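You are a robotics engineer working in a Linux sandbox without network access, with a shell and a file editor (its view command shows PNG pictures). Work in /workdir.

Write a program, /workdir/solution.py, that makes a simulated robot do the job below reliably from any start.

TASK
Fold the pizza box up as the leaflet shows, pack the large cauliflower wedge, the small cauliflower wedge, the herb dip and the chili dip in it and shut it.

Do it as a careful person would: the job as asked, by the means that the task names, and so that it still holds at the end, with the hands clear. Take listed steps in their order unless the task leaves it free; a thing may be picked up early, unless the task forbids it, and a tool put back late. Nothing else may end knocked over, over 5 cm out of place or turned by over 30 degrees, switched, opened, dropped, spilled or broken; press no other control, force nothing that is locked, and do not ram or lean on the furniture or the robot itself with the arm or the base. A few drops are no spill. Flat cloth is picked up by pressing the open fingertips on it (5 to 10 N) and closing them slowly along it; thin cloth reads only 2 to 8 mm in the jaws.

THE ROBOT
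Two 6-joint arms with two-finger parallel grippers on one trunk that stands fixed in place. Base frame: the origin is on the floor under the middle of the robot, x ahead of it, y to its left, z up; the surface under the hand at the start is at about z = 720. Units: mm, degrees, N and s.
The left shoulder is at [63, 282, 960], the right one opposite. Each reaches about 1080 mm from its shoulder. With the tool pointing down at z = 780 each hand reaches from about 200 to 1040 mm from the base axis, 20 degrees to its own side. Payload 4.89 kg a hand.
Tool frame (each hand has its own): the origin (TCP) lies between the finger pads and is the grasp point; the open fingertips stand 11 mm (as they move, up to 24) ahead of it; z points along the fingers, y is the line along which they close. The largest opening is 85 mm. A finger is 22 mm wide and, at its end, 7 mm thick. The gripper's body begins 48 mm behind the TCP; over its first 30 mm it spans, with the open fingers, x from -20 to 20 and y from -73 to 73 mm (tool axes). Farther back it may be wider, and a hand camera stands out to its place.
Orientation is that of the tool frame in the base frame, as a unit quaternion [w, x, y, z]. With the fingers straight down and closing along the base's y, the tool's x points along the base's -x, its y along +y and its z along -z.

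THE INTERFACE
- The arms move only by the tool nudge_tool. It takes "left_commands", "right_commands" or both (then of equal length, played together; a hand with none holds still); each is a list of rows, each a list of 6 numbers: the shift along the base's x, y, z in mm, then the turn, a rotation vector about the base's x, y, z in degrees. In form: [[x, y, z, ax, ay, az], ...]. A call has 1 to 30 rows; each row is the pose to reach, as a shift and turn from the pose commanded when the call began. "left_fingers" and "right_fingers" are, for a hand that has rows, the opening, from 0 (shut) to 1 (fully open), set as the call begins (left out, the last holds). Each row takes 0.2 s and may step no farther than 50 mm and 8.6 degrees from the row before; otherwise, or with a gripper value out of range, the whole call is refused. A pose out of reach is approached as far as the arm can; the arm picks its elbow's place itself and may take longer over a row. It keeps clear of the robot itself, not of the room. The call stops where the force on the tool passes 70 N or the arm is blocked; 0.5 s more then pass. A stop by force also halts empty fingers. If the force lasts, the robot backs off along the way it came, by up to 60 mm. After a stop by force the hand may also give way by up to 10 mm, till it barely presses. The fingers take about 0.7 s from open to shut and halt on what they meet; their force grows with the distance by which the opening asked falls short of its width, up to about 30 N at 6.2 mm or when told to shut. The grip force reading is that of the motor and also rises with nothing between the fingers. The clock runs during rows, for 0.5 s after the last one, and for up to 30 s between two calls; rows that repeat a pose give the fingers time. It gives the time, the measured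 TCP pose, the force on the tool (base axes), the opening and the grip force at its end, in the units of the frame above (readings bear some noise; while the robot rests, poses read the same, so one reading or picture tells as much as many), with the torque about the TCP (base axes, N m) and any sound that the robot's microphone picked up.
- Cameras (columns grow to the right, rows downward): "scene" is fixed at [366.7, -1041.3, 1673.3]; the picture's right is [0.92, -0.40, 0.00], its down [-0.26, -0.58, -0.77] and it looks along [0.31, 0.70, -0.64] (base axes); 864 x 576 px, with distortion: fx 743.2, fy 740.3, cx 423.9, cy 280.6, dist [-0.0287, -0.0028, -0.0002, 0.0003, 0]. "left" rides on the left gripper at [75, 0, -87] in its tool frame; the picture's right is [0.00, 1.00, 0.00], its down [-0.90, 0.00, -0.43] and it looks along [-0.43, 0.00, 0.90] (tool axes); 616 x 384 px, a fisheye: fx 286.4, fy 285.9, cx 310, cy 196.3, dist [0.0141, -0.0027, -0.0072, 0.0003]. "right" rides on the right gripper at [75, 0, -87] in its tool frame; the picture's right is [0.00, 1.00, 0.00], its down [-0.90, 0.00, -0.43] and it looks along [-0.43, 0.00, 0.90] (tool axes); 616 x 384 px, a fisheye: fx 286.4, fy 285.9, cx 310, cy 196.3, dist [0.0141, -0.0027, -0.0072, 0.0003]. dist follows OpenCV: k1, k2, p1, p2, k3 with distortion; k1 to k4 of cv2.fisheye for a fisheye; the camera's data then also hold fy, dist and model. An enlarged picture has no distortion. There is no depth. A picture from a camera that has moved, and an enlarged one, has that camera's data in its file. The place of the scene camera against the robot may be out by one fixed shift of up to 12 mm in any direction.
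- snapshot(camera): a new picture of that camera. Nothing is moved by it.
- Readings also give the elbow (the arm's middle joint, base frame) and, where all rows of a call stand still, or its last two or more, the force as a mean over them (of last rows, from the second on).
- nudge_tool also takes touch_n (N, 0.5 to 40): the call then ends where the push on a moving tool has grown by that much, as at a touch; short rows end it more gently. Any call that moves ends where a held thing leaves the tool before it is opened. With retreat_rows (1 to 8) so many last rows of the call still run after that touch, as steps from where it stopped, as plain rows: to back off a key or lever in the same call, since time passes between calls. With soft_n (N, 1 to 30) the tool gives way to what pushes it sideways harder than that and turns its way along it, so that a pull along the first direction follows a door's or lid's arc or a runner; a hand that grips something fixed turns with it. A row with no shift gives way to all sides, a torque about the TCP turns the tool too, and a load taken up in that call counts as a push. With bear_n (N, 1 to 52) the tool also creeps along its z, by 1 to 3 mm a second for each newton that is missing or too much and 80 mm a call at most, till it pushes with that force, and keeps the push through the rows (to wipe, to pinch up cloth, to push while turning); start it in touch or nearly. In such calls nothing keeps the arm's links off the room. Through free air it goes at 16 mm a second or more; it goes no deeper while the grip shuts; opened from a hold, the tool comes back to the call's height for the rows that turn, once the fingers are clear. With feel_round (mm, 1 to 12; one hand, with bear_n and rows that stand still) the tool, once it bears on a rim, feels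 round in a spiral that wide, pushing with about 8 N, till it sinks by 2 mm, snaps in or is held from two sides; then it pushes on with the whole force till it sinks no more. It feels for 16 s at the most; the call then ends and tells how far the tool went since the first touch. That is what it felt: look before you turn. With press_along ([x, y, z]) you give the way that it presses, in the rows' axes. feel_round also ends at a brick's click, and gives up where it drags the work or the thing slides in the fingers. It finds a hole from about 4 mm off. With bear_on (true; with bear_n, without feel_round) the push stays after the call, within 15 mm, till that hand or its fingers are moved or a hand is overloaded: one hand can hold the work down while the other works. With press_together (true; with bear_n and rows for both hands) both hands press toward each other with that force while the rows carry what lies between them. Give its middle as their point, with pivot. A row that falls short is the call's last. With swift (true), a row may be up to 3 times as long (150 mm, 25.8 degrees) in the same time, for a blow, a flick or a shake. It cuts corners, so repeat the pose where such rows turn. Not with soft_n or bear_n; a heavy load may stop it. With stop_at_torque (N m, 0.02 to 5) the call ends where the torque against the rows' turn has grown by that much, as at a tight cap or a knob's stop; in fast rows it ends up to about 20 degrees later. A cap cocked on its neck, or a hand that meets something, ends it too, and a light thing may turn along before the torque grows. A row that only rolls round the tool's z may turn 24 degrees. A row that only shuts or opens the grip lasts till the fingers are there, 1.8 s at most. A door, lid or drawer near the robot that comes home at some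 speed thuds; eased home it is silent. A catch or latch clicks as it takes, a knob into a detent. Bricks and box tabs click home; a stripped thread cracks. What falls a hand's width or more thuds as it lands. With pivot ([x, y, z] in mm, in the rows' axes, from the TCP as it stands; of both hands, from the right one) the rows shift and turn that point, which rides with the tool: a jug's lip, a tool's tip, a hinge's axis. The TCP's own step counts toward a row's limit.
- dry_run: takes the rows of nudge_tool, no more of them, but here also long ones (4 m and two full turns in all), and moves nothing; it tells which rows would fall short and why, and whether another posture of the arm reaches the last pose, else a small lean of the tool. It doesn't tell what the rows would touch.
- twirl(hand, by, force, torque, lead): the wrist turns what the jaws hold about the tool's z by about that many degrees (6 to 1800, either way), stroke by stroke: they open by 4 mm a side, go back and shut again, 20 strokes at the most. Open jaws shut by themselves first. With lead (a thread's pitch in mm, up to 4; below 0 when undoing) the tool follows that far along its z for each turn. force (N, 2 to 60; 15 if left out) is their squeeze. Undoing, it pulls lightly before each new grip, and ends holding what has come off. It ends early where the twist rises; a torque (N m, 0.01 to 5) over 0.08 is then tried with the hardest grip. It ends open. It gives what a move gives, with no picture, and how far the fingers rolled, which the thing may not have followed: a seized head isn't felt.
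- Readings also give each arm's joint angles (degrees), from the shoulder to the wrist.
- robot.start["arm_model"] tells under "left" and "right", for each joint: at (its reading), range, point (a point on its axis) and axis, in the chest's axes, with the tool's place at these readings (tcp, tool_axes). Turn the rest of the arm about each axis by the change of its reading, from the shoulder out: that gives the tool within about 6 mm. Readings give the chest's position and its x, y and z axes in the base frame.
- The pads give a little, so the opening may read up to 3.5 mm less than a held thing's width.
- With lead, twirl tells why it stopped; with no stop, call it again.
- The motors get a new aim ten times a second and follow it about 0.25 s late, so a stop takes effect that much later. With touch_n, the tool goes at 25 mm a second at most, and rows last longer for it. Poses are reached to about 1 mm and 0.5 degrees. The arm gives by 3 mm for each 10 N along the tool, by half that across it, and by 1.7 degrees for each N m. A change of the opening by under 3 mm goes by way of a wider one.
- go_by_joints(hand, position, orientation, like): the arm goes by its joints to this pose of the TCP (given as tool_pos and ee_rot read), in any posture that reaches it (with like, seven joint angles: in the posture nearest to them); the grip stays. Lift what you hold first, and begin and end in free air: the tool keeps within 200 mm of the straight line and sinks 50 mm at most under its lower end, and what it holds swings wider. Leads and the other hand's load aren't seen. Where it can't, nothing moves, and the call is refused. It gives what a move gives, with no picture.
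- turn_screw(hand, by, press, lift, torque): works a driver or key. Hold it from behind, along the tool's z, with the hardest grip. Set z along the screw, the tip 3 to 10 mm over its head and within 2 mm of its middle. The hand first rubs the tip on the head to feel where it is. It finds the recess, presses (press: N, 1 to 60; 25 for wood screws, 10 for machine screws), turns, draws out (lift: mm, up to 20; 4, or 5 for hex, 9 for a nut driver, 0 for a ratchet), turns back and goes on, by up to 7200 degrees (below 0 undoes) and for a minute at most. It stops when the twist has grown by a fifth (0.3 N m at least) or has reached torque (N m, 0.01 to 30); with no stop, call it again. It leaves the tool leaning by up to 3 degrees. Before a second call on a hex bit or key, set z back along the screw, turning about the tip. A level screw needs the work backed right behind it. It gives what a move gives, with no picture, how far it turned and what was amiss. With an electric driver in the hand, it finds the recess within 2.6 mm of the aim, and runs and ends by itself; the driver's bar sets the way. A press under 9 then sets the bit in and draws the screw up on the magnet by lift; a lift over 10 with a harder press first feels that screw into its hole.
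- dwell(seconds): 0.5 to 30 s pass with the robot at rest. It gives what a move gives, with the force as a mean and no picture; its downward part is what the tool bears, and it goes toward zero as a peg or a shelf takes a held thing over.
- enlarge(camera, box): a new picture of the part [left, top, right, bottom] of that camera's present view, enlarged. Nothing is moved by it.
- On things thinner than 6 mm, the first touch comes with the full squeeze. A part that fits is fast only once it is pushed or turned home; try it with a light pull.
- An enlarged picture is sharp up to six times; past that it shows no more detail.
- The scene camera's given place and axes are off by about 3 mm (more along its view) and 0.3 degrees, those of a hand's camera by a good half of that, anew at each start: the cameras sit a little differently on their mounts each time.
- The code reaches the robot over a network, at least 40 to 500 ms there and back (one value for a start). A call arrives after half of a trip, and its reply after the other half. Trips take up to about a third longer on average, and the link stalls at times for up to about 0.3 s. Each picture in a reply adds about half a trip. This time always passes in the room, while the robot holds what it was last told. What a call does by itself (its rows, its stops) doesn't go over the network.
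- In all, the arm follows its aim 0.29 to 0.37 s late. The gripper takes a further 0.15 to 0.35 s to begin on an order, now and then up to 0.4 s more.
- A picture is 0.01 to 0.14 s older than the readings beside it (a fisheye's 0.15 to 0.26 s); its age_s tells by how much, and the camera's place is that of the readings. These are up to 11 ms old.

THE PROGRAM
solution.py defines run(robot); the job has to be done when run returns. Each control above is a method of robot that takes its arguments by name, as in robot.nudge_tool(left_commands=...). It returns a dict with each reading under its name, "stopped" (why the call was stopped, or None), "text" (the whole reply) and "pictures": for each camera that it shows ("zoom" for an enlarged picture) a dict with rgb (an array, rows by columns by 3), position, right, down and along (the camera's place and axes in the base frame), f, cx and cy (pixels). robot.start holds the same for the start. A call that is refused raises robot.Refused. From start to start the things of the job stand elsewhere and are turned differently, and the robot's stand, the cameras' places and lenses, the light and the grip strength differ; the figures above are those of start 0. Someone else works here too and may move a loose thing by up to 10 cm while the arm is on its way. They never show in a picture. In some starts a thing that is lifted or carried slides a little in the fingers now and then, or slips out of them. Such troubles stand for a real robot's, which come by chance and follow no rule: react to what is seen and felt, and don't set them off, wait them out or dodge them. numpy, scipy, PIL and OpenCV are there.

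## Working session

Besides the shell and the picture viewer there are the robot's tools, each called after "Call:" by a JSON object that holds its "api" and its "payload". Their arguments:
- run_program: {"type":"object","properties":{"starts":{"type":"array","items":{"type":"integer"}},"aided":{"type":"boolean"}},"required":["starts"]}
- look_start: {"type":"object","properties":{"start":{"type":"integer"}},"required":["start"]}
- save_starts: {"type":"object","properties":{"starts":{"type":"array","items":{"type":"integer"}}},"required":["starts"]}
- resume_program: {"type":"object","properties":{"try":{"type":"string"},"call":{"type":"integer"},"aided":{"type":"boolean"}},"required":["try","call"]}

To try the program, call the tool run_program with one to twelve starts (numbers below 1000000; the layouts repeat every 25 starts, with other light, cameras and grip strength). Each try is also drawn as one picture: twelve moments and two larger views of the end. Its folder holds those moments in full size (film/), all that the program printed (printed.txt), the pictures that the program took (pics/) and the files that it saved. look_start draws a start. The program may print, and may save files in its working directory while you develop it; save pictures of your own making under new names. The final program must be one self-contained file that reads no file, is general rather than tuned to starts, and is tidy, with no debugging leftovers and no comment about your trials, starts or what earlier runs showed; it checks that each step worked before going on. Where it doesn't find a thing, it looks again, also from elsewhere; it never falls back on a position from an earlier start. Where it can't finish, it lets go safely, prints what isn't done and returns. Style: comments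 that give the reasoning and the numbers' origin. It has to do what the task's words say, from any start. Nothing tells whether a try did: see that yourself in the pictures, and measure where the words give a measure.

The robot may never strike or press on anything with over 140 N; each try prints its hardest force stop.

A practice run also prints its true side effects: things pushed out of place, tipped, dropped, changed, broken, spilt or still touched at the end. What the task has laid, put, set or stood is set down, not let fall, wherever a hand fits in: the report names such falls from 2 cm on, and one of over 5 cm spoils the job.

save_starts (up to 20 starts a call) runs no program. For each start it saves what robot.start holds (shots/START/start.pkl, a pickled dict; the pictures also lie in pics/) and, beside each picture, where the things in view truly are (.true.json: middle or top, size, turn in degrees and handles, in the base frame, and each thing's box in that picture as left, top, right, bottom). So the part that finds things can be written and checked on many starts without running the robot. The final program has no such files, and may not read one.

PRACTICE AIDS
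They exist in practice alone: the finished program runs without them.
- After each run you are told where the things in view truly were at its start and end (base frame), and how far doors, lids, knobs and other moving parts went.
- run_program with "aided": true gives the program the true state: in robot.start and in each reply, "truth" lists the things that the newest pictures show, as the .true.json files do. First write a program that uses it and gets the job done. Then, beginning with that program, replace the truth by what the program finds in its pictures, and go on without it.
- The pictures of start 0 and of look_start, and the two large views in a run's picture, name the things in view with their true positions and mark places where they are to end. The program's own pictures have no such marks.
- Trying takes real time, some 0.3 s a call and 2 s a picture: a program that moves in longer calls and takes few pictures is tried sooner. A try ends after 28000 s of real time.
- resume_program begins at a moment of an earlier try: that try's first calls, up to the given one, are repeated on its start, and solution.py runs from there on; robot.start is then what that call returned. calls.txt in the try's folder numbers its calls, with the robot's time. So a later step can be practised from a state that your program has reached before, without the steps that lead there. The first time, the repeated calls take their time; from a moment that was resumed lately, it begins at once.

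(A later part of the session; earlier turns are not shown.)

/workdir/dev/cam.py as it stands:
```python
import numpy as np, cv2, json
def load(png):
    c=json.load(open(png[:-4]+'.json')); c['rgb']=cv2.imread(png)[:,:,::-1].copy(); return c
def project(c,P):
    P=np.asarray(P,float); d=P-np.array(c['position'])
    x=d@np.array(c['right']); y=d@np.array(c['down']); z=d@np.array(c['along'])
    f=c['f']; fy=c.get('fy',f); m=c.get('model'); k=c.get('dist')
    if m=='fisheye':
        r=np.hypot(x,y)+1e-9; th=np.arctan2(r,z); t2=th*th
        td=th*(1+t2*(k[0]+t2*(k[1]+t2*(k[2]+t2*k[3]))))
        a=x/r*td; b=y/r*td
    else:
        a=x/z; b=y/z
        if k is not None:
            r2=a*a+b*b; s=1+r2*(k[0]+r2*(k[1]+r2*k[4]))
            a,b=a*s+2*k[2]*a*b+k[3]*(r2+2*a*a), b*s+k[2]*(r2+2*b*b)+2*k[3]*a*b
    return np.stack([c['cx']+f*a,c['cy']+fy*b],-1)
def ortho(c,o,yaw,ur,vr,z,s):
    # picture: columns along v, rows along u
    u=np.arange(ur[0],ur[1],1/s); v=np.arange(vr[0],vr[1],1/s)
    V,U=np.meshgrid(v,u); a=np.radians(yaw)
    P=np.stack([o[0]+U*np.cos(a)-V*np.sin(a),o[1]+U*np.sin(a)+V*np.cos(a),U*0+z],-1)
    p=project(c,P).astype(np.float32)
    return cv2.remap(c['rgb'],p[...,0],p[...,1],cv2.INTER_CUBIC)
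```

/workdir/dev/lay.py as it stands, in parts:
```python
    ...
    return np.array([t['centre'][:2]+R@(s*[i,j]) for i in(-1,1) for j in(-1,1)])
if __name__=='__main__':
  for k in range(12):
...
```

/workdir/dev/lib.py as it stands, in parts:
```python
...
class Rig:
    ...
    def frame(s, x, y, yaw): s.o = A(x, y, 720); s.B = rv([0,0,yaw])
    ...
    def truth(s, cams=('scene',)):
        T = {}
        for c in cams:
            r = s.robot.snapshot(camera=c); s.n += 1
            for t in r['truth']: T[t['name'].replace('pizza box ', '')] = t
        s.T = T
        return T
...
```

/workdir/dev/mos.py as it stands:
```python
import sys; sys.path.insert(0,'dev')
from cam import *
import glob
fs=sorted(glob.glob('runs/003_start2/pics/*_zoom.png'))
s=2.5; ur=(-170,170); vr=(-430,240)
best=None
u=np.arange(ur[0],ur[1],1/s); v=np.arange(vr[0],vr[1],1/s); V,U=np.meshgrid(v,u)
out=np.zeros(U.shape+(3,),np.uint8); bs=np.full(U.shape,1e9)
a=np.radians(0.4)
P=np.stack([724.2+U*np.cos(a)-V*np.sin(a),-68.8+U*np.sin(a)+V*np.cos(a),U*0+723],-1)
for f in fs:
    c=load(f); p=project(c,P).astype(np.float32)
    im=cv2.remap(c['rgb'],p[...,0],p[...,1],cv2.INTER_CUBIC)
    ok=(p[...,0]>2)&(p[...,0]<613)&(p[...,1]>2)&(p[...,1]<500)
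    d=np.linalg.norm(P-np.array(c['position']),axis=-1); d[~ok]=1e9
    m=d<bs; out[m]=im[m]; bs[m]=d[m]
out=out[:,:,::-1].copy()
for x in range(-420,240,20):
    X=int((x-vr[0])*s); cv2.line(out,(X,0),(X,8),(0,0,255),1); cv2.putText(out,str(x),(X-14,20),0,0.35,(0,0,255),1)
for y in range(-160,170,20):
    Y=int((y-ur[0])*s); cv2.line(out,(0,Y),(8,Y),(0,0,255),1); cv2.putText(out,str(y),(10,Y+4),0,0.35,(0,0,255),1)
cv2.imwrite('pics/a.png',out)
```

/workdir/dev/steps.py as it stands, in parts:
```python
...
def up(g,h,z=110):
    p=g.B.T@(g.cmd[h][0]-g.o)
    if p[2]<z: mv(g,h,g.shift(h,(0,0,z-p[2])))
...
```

View /workdir/pics/a.png

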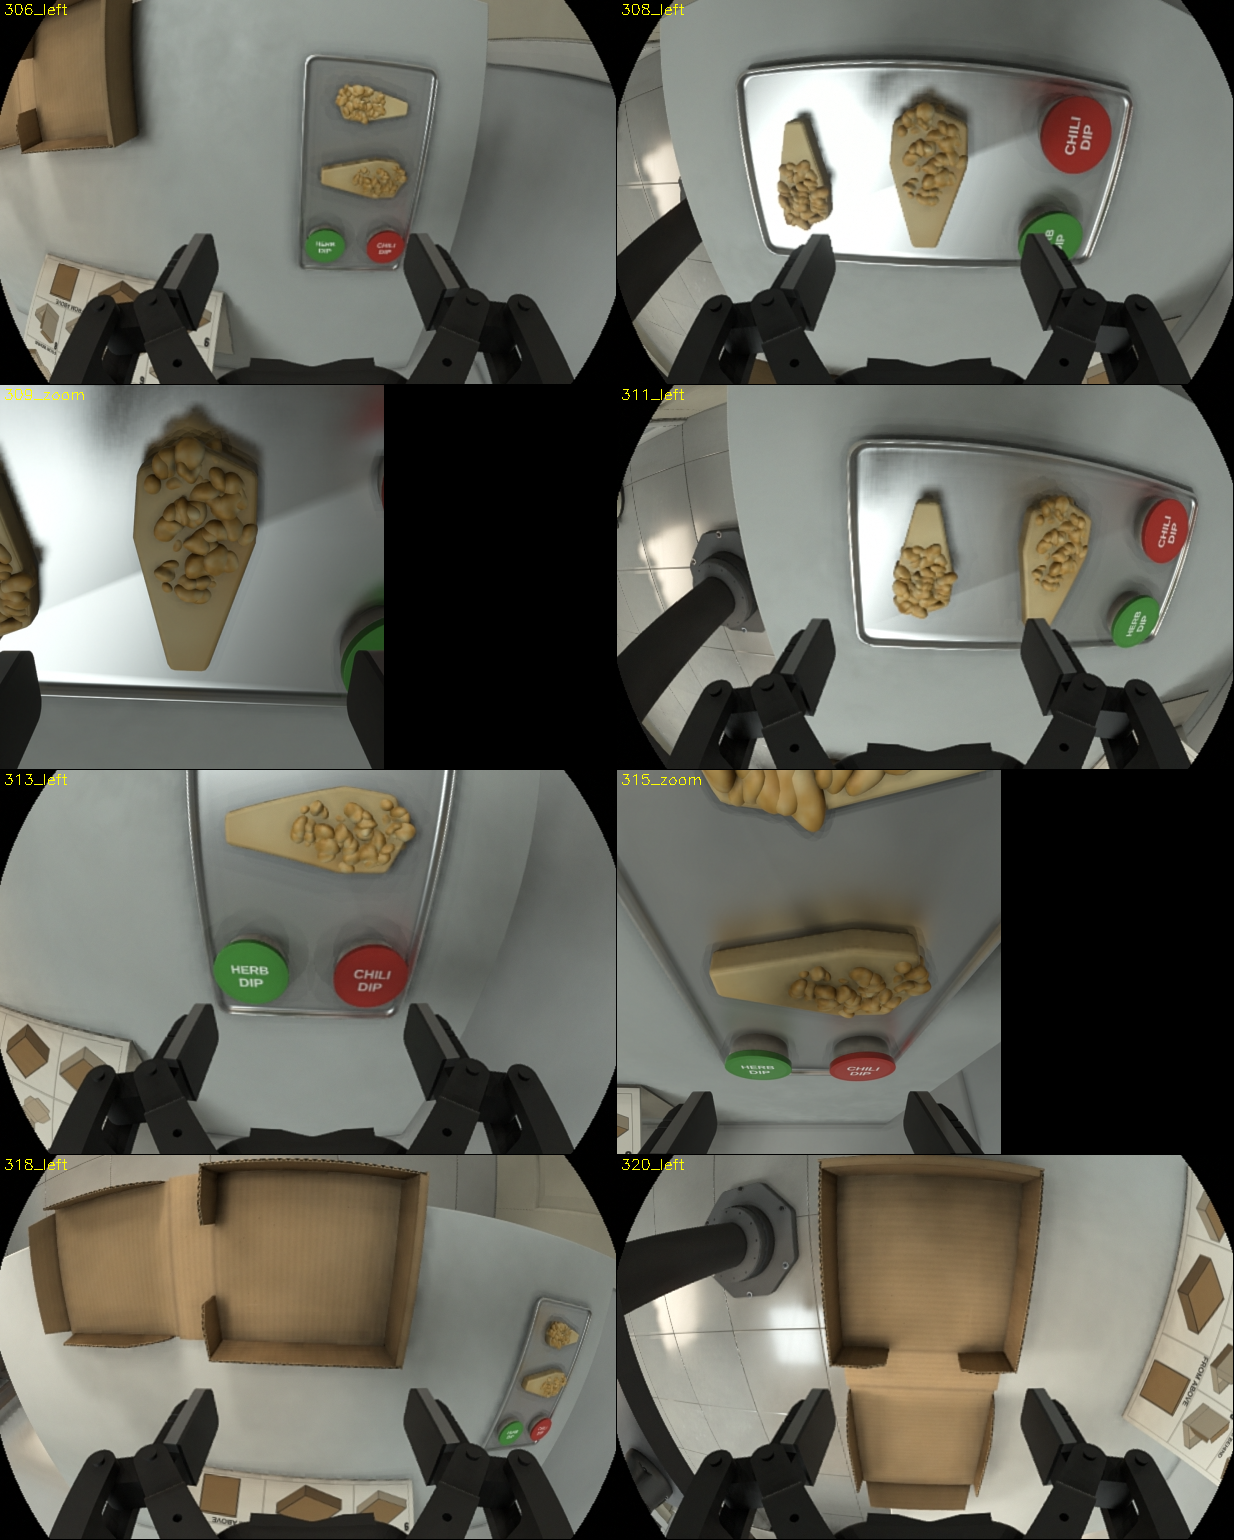

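```bash
cd /workdir
python3 - <<'E'
import sys; sys.path.insert(0,'dev')
exec(open('dev/mos.py').read().split("out=out[:,:,::-1]")[0])
c=np.log((out[...,0]+8.)/(out[...,2]+8.))
m=(c>0.33).astype(np.uint8)
cs,_=cv2.findContours(m,cv2.RETR_EXTERNAL,cv2.CHAIN_APPROX_NONE); k=max(cs,key=cv2.contourArea)
ap=cv2.approxPolyDP(k,2.0,True)[:,0]
print([(round(p[1]/s+ur[0],1),round(p[0]/s+vr[0],1)) for p in ap.tolist()])
o=out[:,:,::-1].copy(); cv2.polylines(o,[ap],True,(0,0,255),1); cv2.imwrite('pics/a.png',cv2.resize(o,None,fx=0.8,fy=0.8,interpolation=cv2.INTER_AREA))
E
```

```text
[(-80.8, 201.2), (-80.0, 202.0)]
```

View /workdir/pics/a.png

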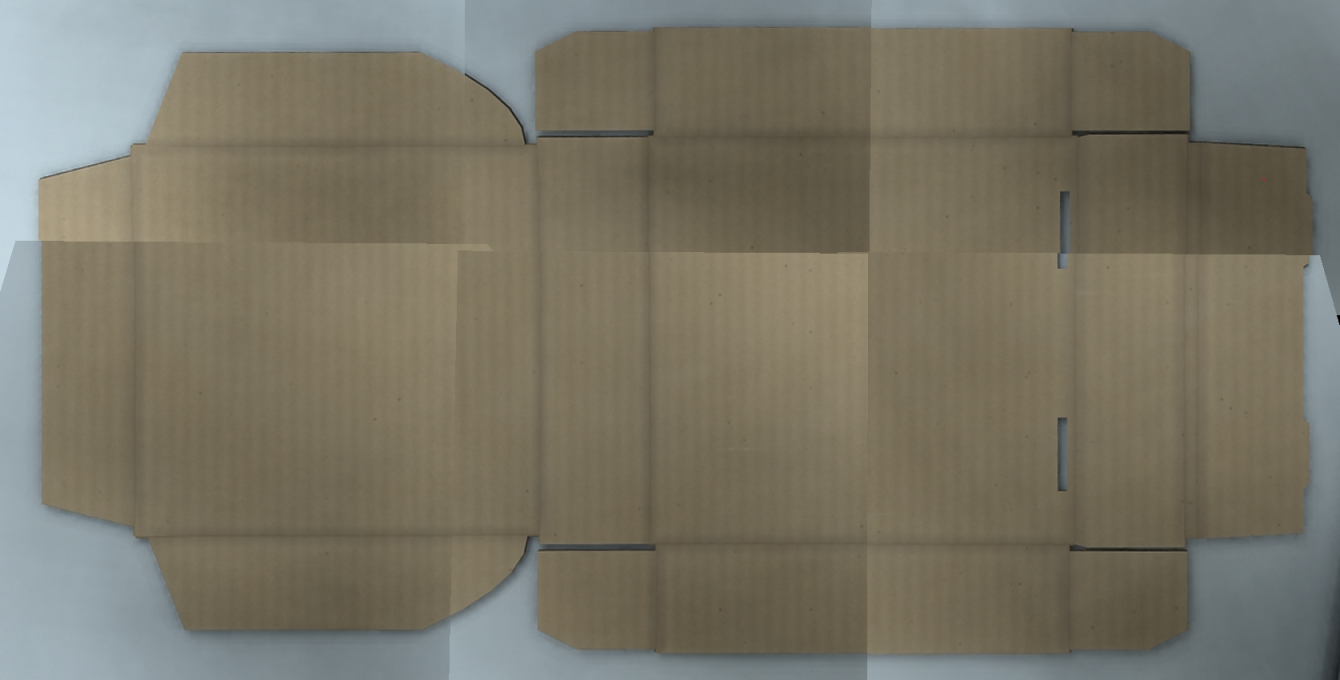

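```bash
cd /workdir && python3 - <<'E'
import sys; sys.path.insert(0,'dev')
exec(open('dev/mos.py').read().split("out=out[:,:,::-1]")[0])
c=np.log((out[...,0]+8.)/(out[...,2]+8.))
print(np.percentile(c,[5,15,50,90]))
m=(c>0.05).astype(np.uint8)
cs,_=cv2.findContours(m,cv2.RETR_EXTERNAL,cv2.CHAIN_APPROX_NONE); k=max(cs,key=cv2.contourArea)
ap=cv2.approxPolyDP(k,2.0,True)[:,0]
print([(round(p[1]/s+ur[0],1),round(p[0]/s+vr[0],1)) for p in ap.tolist()])
E
python3 -c "
import json;print(json.load(open('shots/3/pics/000_left.json')));print(json.load(open('runs/045_start8/pics/309_zoom.json')))
import pickle;s=pickle.load(open('shots/3/start.pkl','rb'));print(s.keys());print({k:(v if k!='rgb' else v.shape) for k,v in s['pictures']['left'].items()});print({k:(v if k!='rgb' else v.shape) for k,v in s['pictures']['scene'].items()});print(s['arm_model']['left'])
for k in range(12):
    s=pickle.load(open(f'shots/{k}/start.pkl','rb'));print(k,s['left_tool_pos'],s['left_ee_rot'],s['right_tool_pos'],s['right_ee_rot'],[v for n,v in s.items() if 'chest' in n][0])
"
```

```text
[-0.12941107 -0.11705656  0.26469255  0.28501896]
[(-79.6, -410.8), (-50.0, -410.8), (-49.6, -409.2), (-32.4, -408.8), (80.4, -409.2), (81.6, -408.8), (92.8, -364.4), (98.8, -362.0), (99.2, -356.4), (144.4, -337.6), (144.4, -218.0), (136.0, -201.2), (125.6, -184.8), (114.8, -173.2), (106.8, -168.0), (99.2, -166.4), (98.0, -161.6), (101.6, -160.4), (102.0, -105.2), (103.6, -102.8), (104.8, -105.6), (104.4, -145.6), (105.6, -161.2), (144.0, -161.2), (154.4, -141.6), (154.4, -103.6), (156.4, -101.2), (156.8, 86.0), (156.4, 104.4), (154.8, 105.6), (154.8, 143.6), (144.4, 163.6), (106.0, 163.6), (104.4, 161.2), (103.2, 162.8), (99.2, 163.6), (96.4, 220.8), (94.8, 221.6), (74.4, 221.6), (72.0, 224.4), (42.0, 224.4), (39.2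, 221.6), (-35.6, 221.2), (-39.6, 224.4), (-42.4, 224.4), (-42.8, 226.0), (-70.8, 226.0), (-74.4, 223.2), (-95.2, 222.8), (-96.4, 221.6), (-99.2, 165.6), (-103.6, 163.6), (-107.2, 165.2), (-144.0, 164.8), (-154.0, 145.2), (-154.0, 107.2), (-156.0, 105.6), (-156.4, -103.2), (-154.4, -104.4), (-154.4, -142.4), (-144.0, -162.4), (-105.6, -162.4), (-104.8, -104.8), (-103.6, -104.0), (-102.0, -107.2), (-102.0, -160.8), (-98.4, -162.4), (-99.2, -167.6), (-106.4, -169.2), (-114.8, -174.4), (-126.0, -186.4), (-133.2, -197.6), (-132.4, -198.0), (-144.0, -220.0), (-143.6, -338.8), (-98.4, -357.6), (-98.0, -363.6), (-92.0, -366.0), (-81.2, -408.8)]
{'position': [435.3, 360.0, 1098.1], 'right': [-0.0001, 1.0, 0.0007], 'down': [0.9022, -0.0002, 0.4311], 'along': [0.4311, 0.0007, -0.9022], 'f': 286.4, 'cx': 310.0, 'cy': 196.3, 'fy': 285.9, 'dist': [0.0141, -0.0027, -0.0072, 0.0003], 'model': 'fisheye', 'age_s': 0.24}
{'position': [875.1, 437.9, 908.2], 'right': [1.0, 0.0013, -0.0047], 'down': [0.0032, -0.901, 0.4336], 'along': [-0.0037, -0.4337, -0.901], 'f': 719.6, 'cx': 307.8, 'cy': 327.3, 'age_s': 0.217}
dict_keys(['stopped', 'text', 't', 'left_tool_pos', 'left_ee_rot', 'left_contact_force', 'left_wrist_torque', 'left_finger_gap', 'left_grasp_force', 'left_joint angles', 'left_elbow', 'right_tool_pos', 'right_ee_rot', 'right_contact_force', 'right_wrist_torque', 'right_finger_gap', 'right_grasp_force', 'right_joint angles', 'right_elbow', 'chest position', 'chest axes', 'pictures', 'arm_model'])
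{'position': array([ 435.3,  360. , 1098.1]), 'right': array([-1.e-04,  1.e+00,  7.e-04]), 'down': array([ 9.022e-01, -2.000e-04,  4.311e-01]), 'along': array([ 4.311e-01,  7.000e-04, -9.022e-01]), 'f': 286.4, 'cx': 310.0, 'cy': 196.3, 'fy': 285.9, 'dist': array([ 0.0141, -0.0027, -0.0072,  0.0003]), 'model': 'fisheye', 'age_s': 0.24, 'rgb': (384, 616, 3)}
{'position': array([   -3.4, -1277. ,  1822.7]), 'right': array([ 0.8581, -0.5136,  0.    ]), 'down': array([-0.3023, -0.5051, -0.8084]), 'along': array([ 0.4151,  0.6936, -0.5887]), 'f': 764.1, 'cx': 423.9, 'cy': 280.6, 'fy': 761.2, 'dist': array([-0.0287, -0.0028, -0.0002,  0.0003,  0.    ]), 'model': 'radial', 'age_s': 0.019, 'rgb': (576, 864, 3)}
{'at': [-9.64, -4.82, 0.0, 114.23, 109.41, 89.98, -9.63], 'range': [[-170.0, 170.0], [-95.0, 112.0], [0.0, 0.0], [2.0, 164.0], [-66.0, 273.0], [-170.0, 170.0], [-175.0, 175.0]], 'point': [[60.0, 420.0, 0.0], [83.1, 283.9, 0.0], [83.1, 283.9, 0.0], [26.0, 407.1, 423.5], [390.5, 469.0, 293.2], [411.7, 343.8, 293.2], [510.3, 360.5, 193.2]], 'axis': [[0.0, 0.0, -1.0], [-0.1675, 0.9859, 0.0], [0.0, 0.0, 0.0], [-0.1675, 0.9859, 0.0], [0.1675, -0.9859, 0.0], [0.9859, 0.1675, 0.0001], [-0.0001, 0.0003, 1.0]], 'slides': [False, False, False, False, False, False, False], 'tcp': [510.4, 360.5, 51.2], 'tool_axes': [[-1.0, -0.0002, -0.0001], [-0.0002, 1.0, -0.0003], [0.0001, -0.0003, -1.0]]}
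0 [600.1, 299.5, 1044.2] [0.0, 0.0, 1.0, 0.0] [538.1, -156.8, 1027.5] [0.0, 0.0, 1.0, 0.0] [0.0, -0.1, 959.9]
1 [560.9, 324.7, 1017.6] [0.0, 0.0, 1.0, 0.0] [662.5, -147.8, 1020.4] [0.0, 0.0, 1.0, 0.0] [0.1, 0.0, 960.1]
2 [509.3, 350.6, 981.5] [0.0, 0.0, 1.0, 0.0] [538.8, -154.8, 992.7] [0.0, 0.0, 1.0, 0.0] [0.1, -0.1, 960.1]
3 [510.6, 360.4, 1011.3] [0.0, 0.0, 1.0, 0.0] [562.5, -213.6, 997.3] [0.0, 0.0, 1.0, 0.0] [-0.1, 0.0, 960.0]
4 [548.9, 348.4, 1048.1] [0.0, 0.0, 1.0, 0.0] [539.6, -152.6, 1053.9] [0.0, 0.001, 1.0, 0.0] [-0.2, -0.1, 959.9]
5 [553.2, 330.4, 1010.4] [0.0, 0.0, 1.0, 0.0] [546.1, -126.3, 1007.0] [0.0, 0.0, 1.0, 0.0] [0.1, 0.1, 960.1]
6 [538.9, 282.5, 1026.6] [0.0, 0.0, 1.0, 0.0] [716.3, -254.3, 975.0] [0.0, 0.0, 1.0, 0.0] [-0.2, 0.2, 960.0]
7 [503.6, 346.7, 1018.4] [0.0, 0.0, 1.0, 0.0] [698.0, -224.9, 1002.9] [0.0, 0.0, 1.0, 0.0] [-0.0, -0.1, 959.9]
8 [533.6, 374.9, 968.6] [0.0, 0.0, 1.0, 0.0] [610.8, -107.5, 1060.3] [0.0, 0.0, 1.0, 0.0] [-0.1, 0.2, 960.1]
9 [587.5, 330.2, 1015.1] [0.0, 0.0, 1.0, 0.0] [529.2, -185.1, 1047.9] [0.0, 0.001, 1.0, 0.0] [-0.0, -0.1, 960.1]
10 [605.6, 332.7, 960.7] [0.0, 0.0, 1.0, 0.0] [641.2, -83.5, 993.3] [0.0, 0.0, 1.0, 0.0] [-0.1, 0.0, 960.0]
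11 [537.3, 404.2, 1052.1] [0.0, 0.0, 1.0, 0.0] [542.2, -142.5, 1017.3] [0.0, 0.0, 1.0, 0.0] [0.1, -0.1, 960.0]
```

```bash
mkdir -p /workdir/src && cd /workdir && cat > src/10_base.py <<'E'
"""Fold a pizza box from its flat blank, pack two wedges and two dips in it and shut it.

The box frame, in which the folds are planned, lies on the table under the middle of the base
panel: u runs across the blank, away from the robot, v along it toward the front wall (the robot's
left) and z up.  Lengths are in mm, angles in degrees, forces in N.
"""
import cv2
import numpy as np
from scipy.optimize import least_squares
from scipy.spatial.transform import Rotation

TABLE = 720.0   # height of the table top, from the robot's description
CARD = 3.0      # thickness of the card; its creases turn about its middle
LEFT, RIGHT = 'left', 'right'


class Trouble(Exception):
    """A step did not work, and trying it again did not help."""


def vec(*x):
    return np.array(x, float)


def sin(a):
    return np.sin(np.radians(a))


def cos(a):
    return np.cos(np.radians(a))


def polar(r, a):
    return r * vec(cos(a), sin(a))


def heading(d):
    return float(np.degrees(np.arctan2(d[1], d[0])))


def rot(x, y, z):
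    """Rotation matrix of a rotation vector in degrees."""
    return Rotation.from_rotvec(np.radians([x, y, z])).as_matrix()


def turn_between(a, b):
    """Rotation vector, in degrees, that takes orientation a to b."""
    return np.degrees(Rotation.from_matrix(b @ a.T).as_rotvec())


norm = np.linalg.norm

E
cat > src/20_vision.py <<'E'

# ------------------------------------------------------------------------- the blank's shape

def mirrored(half):
    return half + [(-u, v) for u, v in half[::-1]]


# name: (parent, a point of the crease, direction from the crease into the panel, outline), all
# on the flat blank.  The sizes were measured on enlarged hand-camera pictures of it.
PANELS = {
    'base': (None, (0, 0), (1, 0), mirrored([(101.5, -106.5), (101.5, 106.5)])),
    'front': ('base', (0, 106.5), (0, 1), mirrored([(103, 106.5), (103, 161.5)])),
    'top': ('front', (0, 161.5), (0, 1), mirrored([(99.3, 161.5), (99.3, 168)])),
    'inner': ('top', (0, 168), (0, 1), mirrored(
        [(99, 168), (96.4, 221.5), (74, 221.5), (72, 224.5), (41, 224.5), (39, 221.5)])),
    'back': ('base', (0, -106.5), (0, -1), mirrored([(102, -106.5), (102, -161.5)])),
    'lid': ('back', (0, -161.5), (0, -1), mirrored([(98.3, -161.5), (98.3, -364.5)])),
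    'flap': ('lid', (0, -364.5), (0, -1), mirrored([(92.5, -364.5), (81.3, -410)])),
}
for s in (-1, 1):
    PANELS['side', s] = ('base', (s * 101.5, 0), (s, 0), [(s * u, v) for u, v in (
        (101.5, -104.3), (156.3, -104.3), (156.3, 104.3), (101.5, 104.3))])
    PANELS['wing', s] = ('lid', (s * 97.5, 0), (s, 0), [(s * u, v) for u, v in (
        (97.5, -167), (106.5, -168.6), (115, -174), (126, -185.6), (135, -200), (144.2, -219),
        (144.2, -338.3), (97.5, -357))])
    for e in (-1, 1):
        PANELS['ear', s, e] = (('side', s), (0, e * 103.3), (0, e), [(s * u, e * v) for u, v in (
            (104.5, 103.3), (154.4, 103.3), (154.4, 143.5), (144.2, 163), (104.5, 163))])


def rim(outline, spacing=6.0):
    """Points all round an outline, with the direction of the edge at each."""
    corners = np.array(outline, float)
    points, ways = [], []
    for a, b in zip(corners, np.roll(corners, -1, 0)):
        n = int(np.ceil(norm(b - a) / spacing))
        points += [a + (b - a) * k / n for k in range(n)]
        ways += [(b - a) / norm(b - a)] * n
    return np.c_[points, np.zeros(len(points))], np.c_[ways, np.zeros(len(ways))]


RIMS = {name: rim(panel[3]) for name, panel in PANELS.items()}


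def placed(place, folds):
    """Each panel's turn and shift from the flat blank to the base frame.

    place is the box's (x, y, yaw); folds gives the angle of each crease that is not flat."""
    frames = {}
    for name, (parent, crease, (du, dv), _) in PANELS.items():
        if parent is None:
            frames[name] = rot(0, 0, place[2]), vec(place[0], place[1], TABLE + CARD / 2)
            continue
        turn, shift = frames[parent]
        if folds.get(name):
            own, at = rot(dv * folds[name], -du * folds[name], 0), vec(*crease, 0)
            turn, shift = turn @ own, shift + turn @ (at - own @ at)
        frames[name] = turn, shift
    return frames


# ------------------------------------------------------------------------- pictures

class View:
    """One picture with its camera's data."""

    def __init__(self, name, picture):
        self.name, self.data = name, picture
        self.axes = np.array([picture['right'], picture['down'], picture['along']], float)
        self.position = np.array(picture['position'], float)
        self.rgb = cv2.GaussianBlur(np.asarray(picture['rgb'], np.float32), (0, 0), 0.7)
        # The ratio of red to blue tells brown card from the grey table in light and in shadow,
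        # and a colour cast only adds a constant to its logarithm.  The 8 calms dark pixels.
        self.logs = np.log(self.rgb + 8)
        self.warmth = np.ascontiguousarray(self.logs[..., 0] - self.logs[..., 2])
        self.bright = np.ascontiguousarray(self.rgb.max(-1))

    def project(self, points, fix):
        """Pixels of points in the base frame.  fix: the camera's shift and turn on its mount."""
        q = ((points - self.position) @ self.axes.T - fix[:3]) @ rot(*fix[3:])
        x, y, z = np.moveaxis(q, -1, 0)
        k = self.data.get('dist')
        if self.data.get('model') == 'fisheye':
            r = np.hypot(x, y) + 1e-9
            t = np.minimum(np.arctan2(r, z), 1.4)
            scale = t * np.polyval([k[3], k[2], k[1], k[0], 1], t * t) / r
        else:
            scale = 1 / np.maximum(z, 1)
            if k is not None:
                scale = scale * (1 + k[0] * np.minimum((x * x + y * y) * scale ** 2, 2))
        f = self.data['f']
        return np.stack([self.data['cx'] + f * x * scale,
                         self.data['cy'] + self.data.get('fy', f) * y * scale], -1)


def sample(image, pixels):
    """An image's values at a 2-D array of pixels; 0 outside it."""
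    p = pixels.astype(np.float32)
    return cv2.remap(image, p[..., 0], p[..., 1], cv2.INTER_LINEAR)


def grid(low, high, cell, z):
    """Points of a level grid; rows run along x and columns along y."""
    x, y = np.meshgrid(np.arange(low[0], high[0], cell), np.arange(low[1], high[1], cell),
                       indexing='ij')
    return np.stack([x, y, np.full(x.shape, z)], -1)


class Eyes:
    """Finds the box by laying the outline of its model on the edges in the pictures."""

    DARK = 30      # pixels below this are the black fingers or lie outside the lens's circle
    STEP = 0.12    # least fall in warmth across the card's edge; card is 0.35 to 0.6 warmer

    def __init__(self):
        self.fix = {name: np.zeros(6) for name in (LEFT, RIGHT, 'scene')}

    def project(self, view, points):
        return view.project(points, self.fix[view.name])

    def silhouette(self, view, frames):
        mask = np.zeros(view.warmth.shape, np.uint8)
        for name, (turn, shift) in frames.items():
            pixels = self.project(view, RIMS[name][0] @ turn.T + shift)
            cv2.fillPoly(mask, [np.round(pixels * 16).astype(np.int32)], 1, shift=4)
        return mask.astype(np.float32)

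    def outline(self, view, frames):
        """Per panel, its rim points that lie on the silhouette: points, pixels, ways out."""
        mask, found = self.silhouette(view, frames), {}
        for name, (turn, shift) in frames.items():
            way = RIMS[name][1]
            flat = RIMS[name][0] + way
            points = flat @ turn.T + shift
            pixels = self.project(view, points)
            along = self.project(view, points + way @ turn.T) - pixels
            out = along[:, ::-1] * (1, -1) / (norm(along, axis=1)[:, None] + 1e-9)
            cover = sample(mask, pixels[:, None] + out[:, None] * vec(-6, -3, 3, 6)[:, None])
            lean = cover @ vec(1, 1, -1, -1)
            out *= np.sign(lean)[:, None]
            # Of the card's two faces, the one that shows farther out makes the silhouette.
            face = np.sign(((self.project(view, points + turn[:, 2]) - pixels) * out).sum(1))
            flat[:, 2] = face * CARD / 2
            keep = abs(lean) > 1.9
            if keep.any():
                found[name] = flat[keep], self.project(view, flat[keep] @ turn.T + shift), out[keep]
        return found

    def edges(self, view, pixels, out, reach):
        """How far out, within reach, the card's edge lies from each pixel; whether an edge is
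        there; whether the spot is in plain view at all."""
        t = np.arange(-reach - 1.5, reach + 1.6, 0.5)
        line = pixels[:, None] + out[:, None] * t[:, None]
        warm, lit = sample(view.warmth, line), sample(view.bright, line) > self.DARK
        fall = (warm[:, :-6] - warm[:, 6:]) * lit[:, :-6] * lit[:, 6:]
        t = t[3:-3]
        best = np.argmax(np.minimum(fall, 0.3 + 0.1 * fall) * (1 - 0.3 * (t / reach) ** 2), 1)
        steep = np.maximum(warm[:, 2:-4] - warm[:, 4:-2], 0) ** 2 * (abs(t - t[best, None]) <= 2)
        offset = steep @ t / (steep.sum(1) + 1e-9)
        middle = len(t) // 2
        return offset, fall.max(1) > self.STEP, lit[:, middle] & lit[:, middle + 6]

    def fit(self, views, place, folds, free=(), cameras=(), reaches=(14, 9, 5, 3)):
        """Refine the box's place, the angles of the free creases and the named cameras' mounts.

        Returns the place, the folds and, per panel, (points on an edge, points in view)."""
        def unpack(x):
            for i, name in enumerate(cameras):
                self.fix[name] = x[3 + len(free) + 6 * i:][:6].copy()
            return placed(x[:3], {**folds, **dict(zip(free, x[3:]))})

        def misses(x):
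            frames = unpack(x)
            rows = [(x - start) / spread]
            for view, flats, targets, outs in matches:
                points = np.vstack([p @ frames[n][0].T + frames[n][1] for n, p in flats])
                rows.append(((self.project(view, points) - targets) * outs).sum(1))
            return np.concatenate(rows)

        start = np.r_[place, [folds[n] for n in free], np.zeros(6 * len(cameras))]
        # The mounts are off by about 2 mm and 0.2 degrees (robot's description).  Neighbouring
        # edge points share their errors, so these count about three times as much as one point.
        spread = np.r_[[300] * 3, [10] * len(free), ([0.7] * 3 + [0.07] * 3) * len(cameras)]
        x = start.copy()
        for reach in reaches:
            frames, matches, tally = unpack(x), [], {n: np.zeros(2, int) for n in PANELS}
            for view in views:
                flats, targets, outs = [], [], []
                for name, (flat, pixels, out) in self.outline(view, frames).items():
                    offset, edge, plain = self.edges(view, pixels, out, reach)
                    tally[name] += (edge & plain & (abs(offset) < 2)).sum(), plain.sum()
                    flats.append((name, flat[edge]))
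                    targets.append((pixels + out * offset[:, None])[edge])
                    outs.append(out[edge])
                if flats:
                    matches.append((view, flats, np.vstack(targets), np.vstack(outs)))

            def loss(z, n=len(x), soft=(reach / 4) ** 2):
                """Cauchy loss on the edges, against false ones; plain squares on the priors."""
                rho = np.array([soft * np.log1p(z / soft), 1 / (1 + z / soft), 0 * z])
                rho[:2, :n] = z[:n], np.ones(n)
                return rho

            x = least_squares(misses, x, loss=loss, max_nfev=12, xtol=1e-5).x
        unpack(x)
        return x[:3], {**folds, **dict(zip(free, x[3:]))}, tally

    def search(self, views, folds, near):
        """The box's rough place anywhere on the table, by sliding its shape over the warmth."""
        cell, low = 5.0, vec(100, -1100)
        ground = grid(low, (1500, 900), cell, TABLE + CARD)
        total, count = np.zeros(ground.shape[:2], np.float32), 0.01
        for view in views:
            pixels = self.project(view, ground)
            warm, lit = sample(view.warmth, pixels), sample(view.bright, pixels) > self.DARK
            total += np.clip(warm - np.percentile(warm[lit], 25), 0, 0.4) * lit
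            count = count + lit
        warmth, eye, best = (total / count).astype(np.float32), views[0].position, (0, near)
        for yaw in range(-48, 49, 3):
            shape = np.zeros((140, 200), np.uint8)
            for name, (turn, shift) in placed((*near[:2], yaw), folds).items():
                p = RIMS[name][0] @ turn.T + shift - eye
                p = eye + p * (TABLE + CARD - eye[2]) / p[:, 2:]
                corners = (p[:, 1::-1] - near[1::-1]) / cell + (100, 70)
                cv2.fillPoly(shape, [np.round(corners).astype(np.int32)], 1)
            ring = cv2.dilate(shape, np.ones((11, 11), np.uint8)) - shape
            pattern = (shape / shape.sum() - ring / ring.sum()).astype(np.float32)
            _, score, _, at = cv2.minMaxLoc(cv2.matchTemplate(warmth, pattern, cv2.TM_CCORR))
            if score > best[0]:
                best = score, vec(*(low + cell * vec(at[1] + 70, at[0] + 100)), yaw)
        return best[1]

    def angle(self, views, place, folds, name, angles):
        """Which of these angles of one crease makes the outline lie best on the edges."""
        def score(a):
            frames, points = placed(place, {**folds, name: a}), 0
            for view in views:
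                for _, pixels, out in self.outline(view, frames).values():
                    offset, edge, plain = self.edges(view, pixels, out, 3)
                    points += np.where(edge, np.exp(-(offset / 2.5) ** 2), -0.5)[plain].sum()
            return points

        return max(angles, key=score)

E
cat > dev/tv.py <<'E'
import pickle,sys,time,json
exec(open('/workdir/src/10_base.py').read()+open('/workdir/src/20_vision.py').read())
sys.path.insert(0,'/workdir/dev'); import lay, cam
np.set_printoptions(precision=1,suppress=True,linewidth=200)
def draw(E,v,place,folds):
    im=np.ascontiguousarray(v.data['rgb'][:,:,::-1])
    for n,(f,p,o) in E.outline(v,placed(place,folds)).items():
        off,e,pl=E.edges(v,p,o,3)
        for q,a,b,c in zip(p,off,e,pl): cv2.circle(im,(int(q[0]*16),int(q[1]*16)),14,(255,0,0) if not c else (0,255,0) if b and abs(a)<2 else (0,0,255),-1,shift=4)
    return im
if __name__=='__main__':
  ims=[]
  for k in range(12):
    s=pickle.load(open(f'/workdir/shots/{k}/start.pkl','rb')); b=lay.truth(k)['pizza box']; T=vec(*b['centre'][:2],b['yaw']%360-180)
    E=Eyes(); V=[View(n,s['pictures'][n]) for n in (RIGHT,LEFT)]
    t=time.time(); p=E.search(V,{},vec(750,-50,0)); t1=time.time()-t
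    out=f'{k} coarse {p-T}'
    for v in V:
        q,_,ta=E.fit([v],p,{}); out+=f' | {v.name} {q-T} {sum(ta.values())}'
    t=time.time(); q,_,ta=E.fit(V,p,{},cameras=(LEFT,RIGHT)); print(out,'| both',q-T,sum(ta.values()),f'{t1:.1f}s {time.time()-t:.1f}s')
    ims.append(draw(E,V[0],q,{}))
  cv2.imwrite('/workdir/pics/a.png',np.vstack([np.hstack(ims[r*2:r*2+2]) for r in range(3)]))
E
python3 dev/tv.py
```

```text
0 coarse [-3. -1.  1.] | right [-1.6 -0.5  0.5] [278 325] | left [-1.8  0.1  0.5] [289 315] | both [-1.4 -0.9  0.5] [568 642] 0.1s 0.2s
1 coarse [-1. -6. -1.] | right [-1.1 -1.5 -0.1] [306 329] | left [-1.5 -3.1 -0.3] [252 276] | both [-0.5 -2.6 -0.1] [554 596] 0.1s 0.2s
2 coarse [ 1. -1.  0.] | right [0.2 0.4 0.6] [282 317] | left [ 0.2 -0.3  0.3] [195 253] | both [ 2.3 -1.7  0.5] [477 576] 0.1s 0.2s
3 coarse [2. 4. 0.] | right [-1.7  3.2  0.3] [282 325] | left [-0.2  0.9  0.3] [224 279] | both [-0.2  1.   0.3] [509 606] 0.1s 0.2s
4 coarse [-4. -3.  1.] | right [-3.6 -2.1  0.6] [276 324] | left [-0.1 -3.2  0.4] [281 316] | both [-0.4 -2.5  0.4] [557 641] 0.1s 0.2s
5 coarse [-1. -4. -1.] | right [-1.2  0.5 -0.2] [274 313] | left [-1.1 -3.8 -0.9] [240 282] | both [ 1.9 -4.1 -0.3] [521 596] 0.1s 0.2s
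6 coarse [-1. -1.  1.] | right [ 0.1 -1.1  0.4] [325 331] | left [-1.6  2.   0.1] [282 308] | both [ 0.8 -1.4  0.3] [612 642] 0.1s 0.2s
7 coarse [0. 1. 1.] | right [-0.4 -1.5  0.5] [309 332] | left [-0.6  1.2  0.3] [222 298] | both [ 0.7 -1.6  0.5] [528 627] 0.1s 0.2s
8 coarse [-7.  0.  1.] | right [-3.3 -2.6  0.1] [288 313] | left [-3.1 -0.3 -0. ] [259 294] | both [-1.3 -2.3  0.1] [548 610] 0.1s 0.2s
9 coarse [ 1. -4.  0.] | right [-0.3  0.1  0.1] [268 282] | left [ 0.2 -4.2 -0. ] [264 276] | both [ 2.9 -3.8  0.1] [532 559] 0.1s 0.2s
10 coarse [ 2. -3. -1.] | right [ 2.6 -2.8  0.5] [290 299] | left [-0.8 -2.8  0.1] [231 237] | both [ 2.3 -2.7  0.4] [523 539] 0.1s 0.1s
11 coarse [-4. -2.  2.] | right [-1.6 -1.3  0.3] [273 314] | left [ 2.4 -5.1  0. ] [239 245] | both [ 2.1 -3.8  0.2] [517 562] 0.1s 0.1s
```

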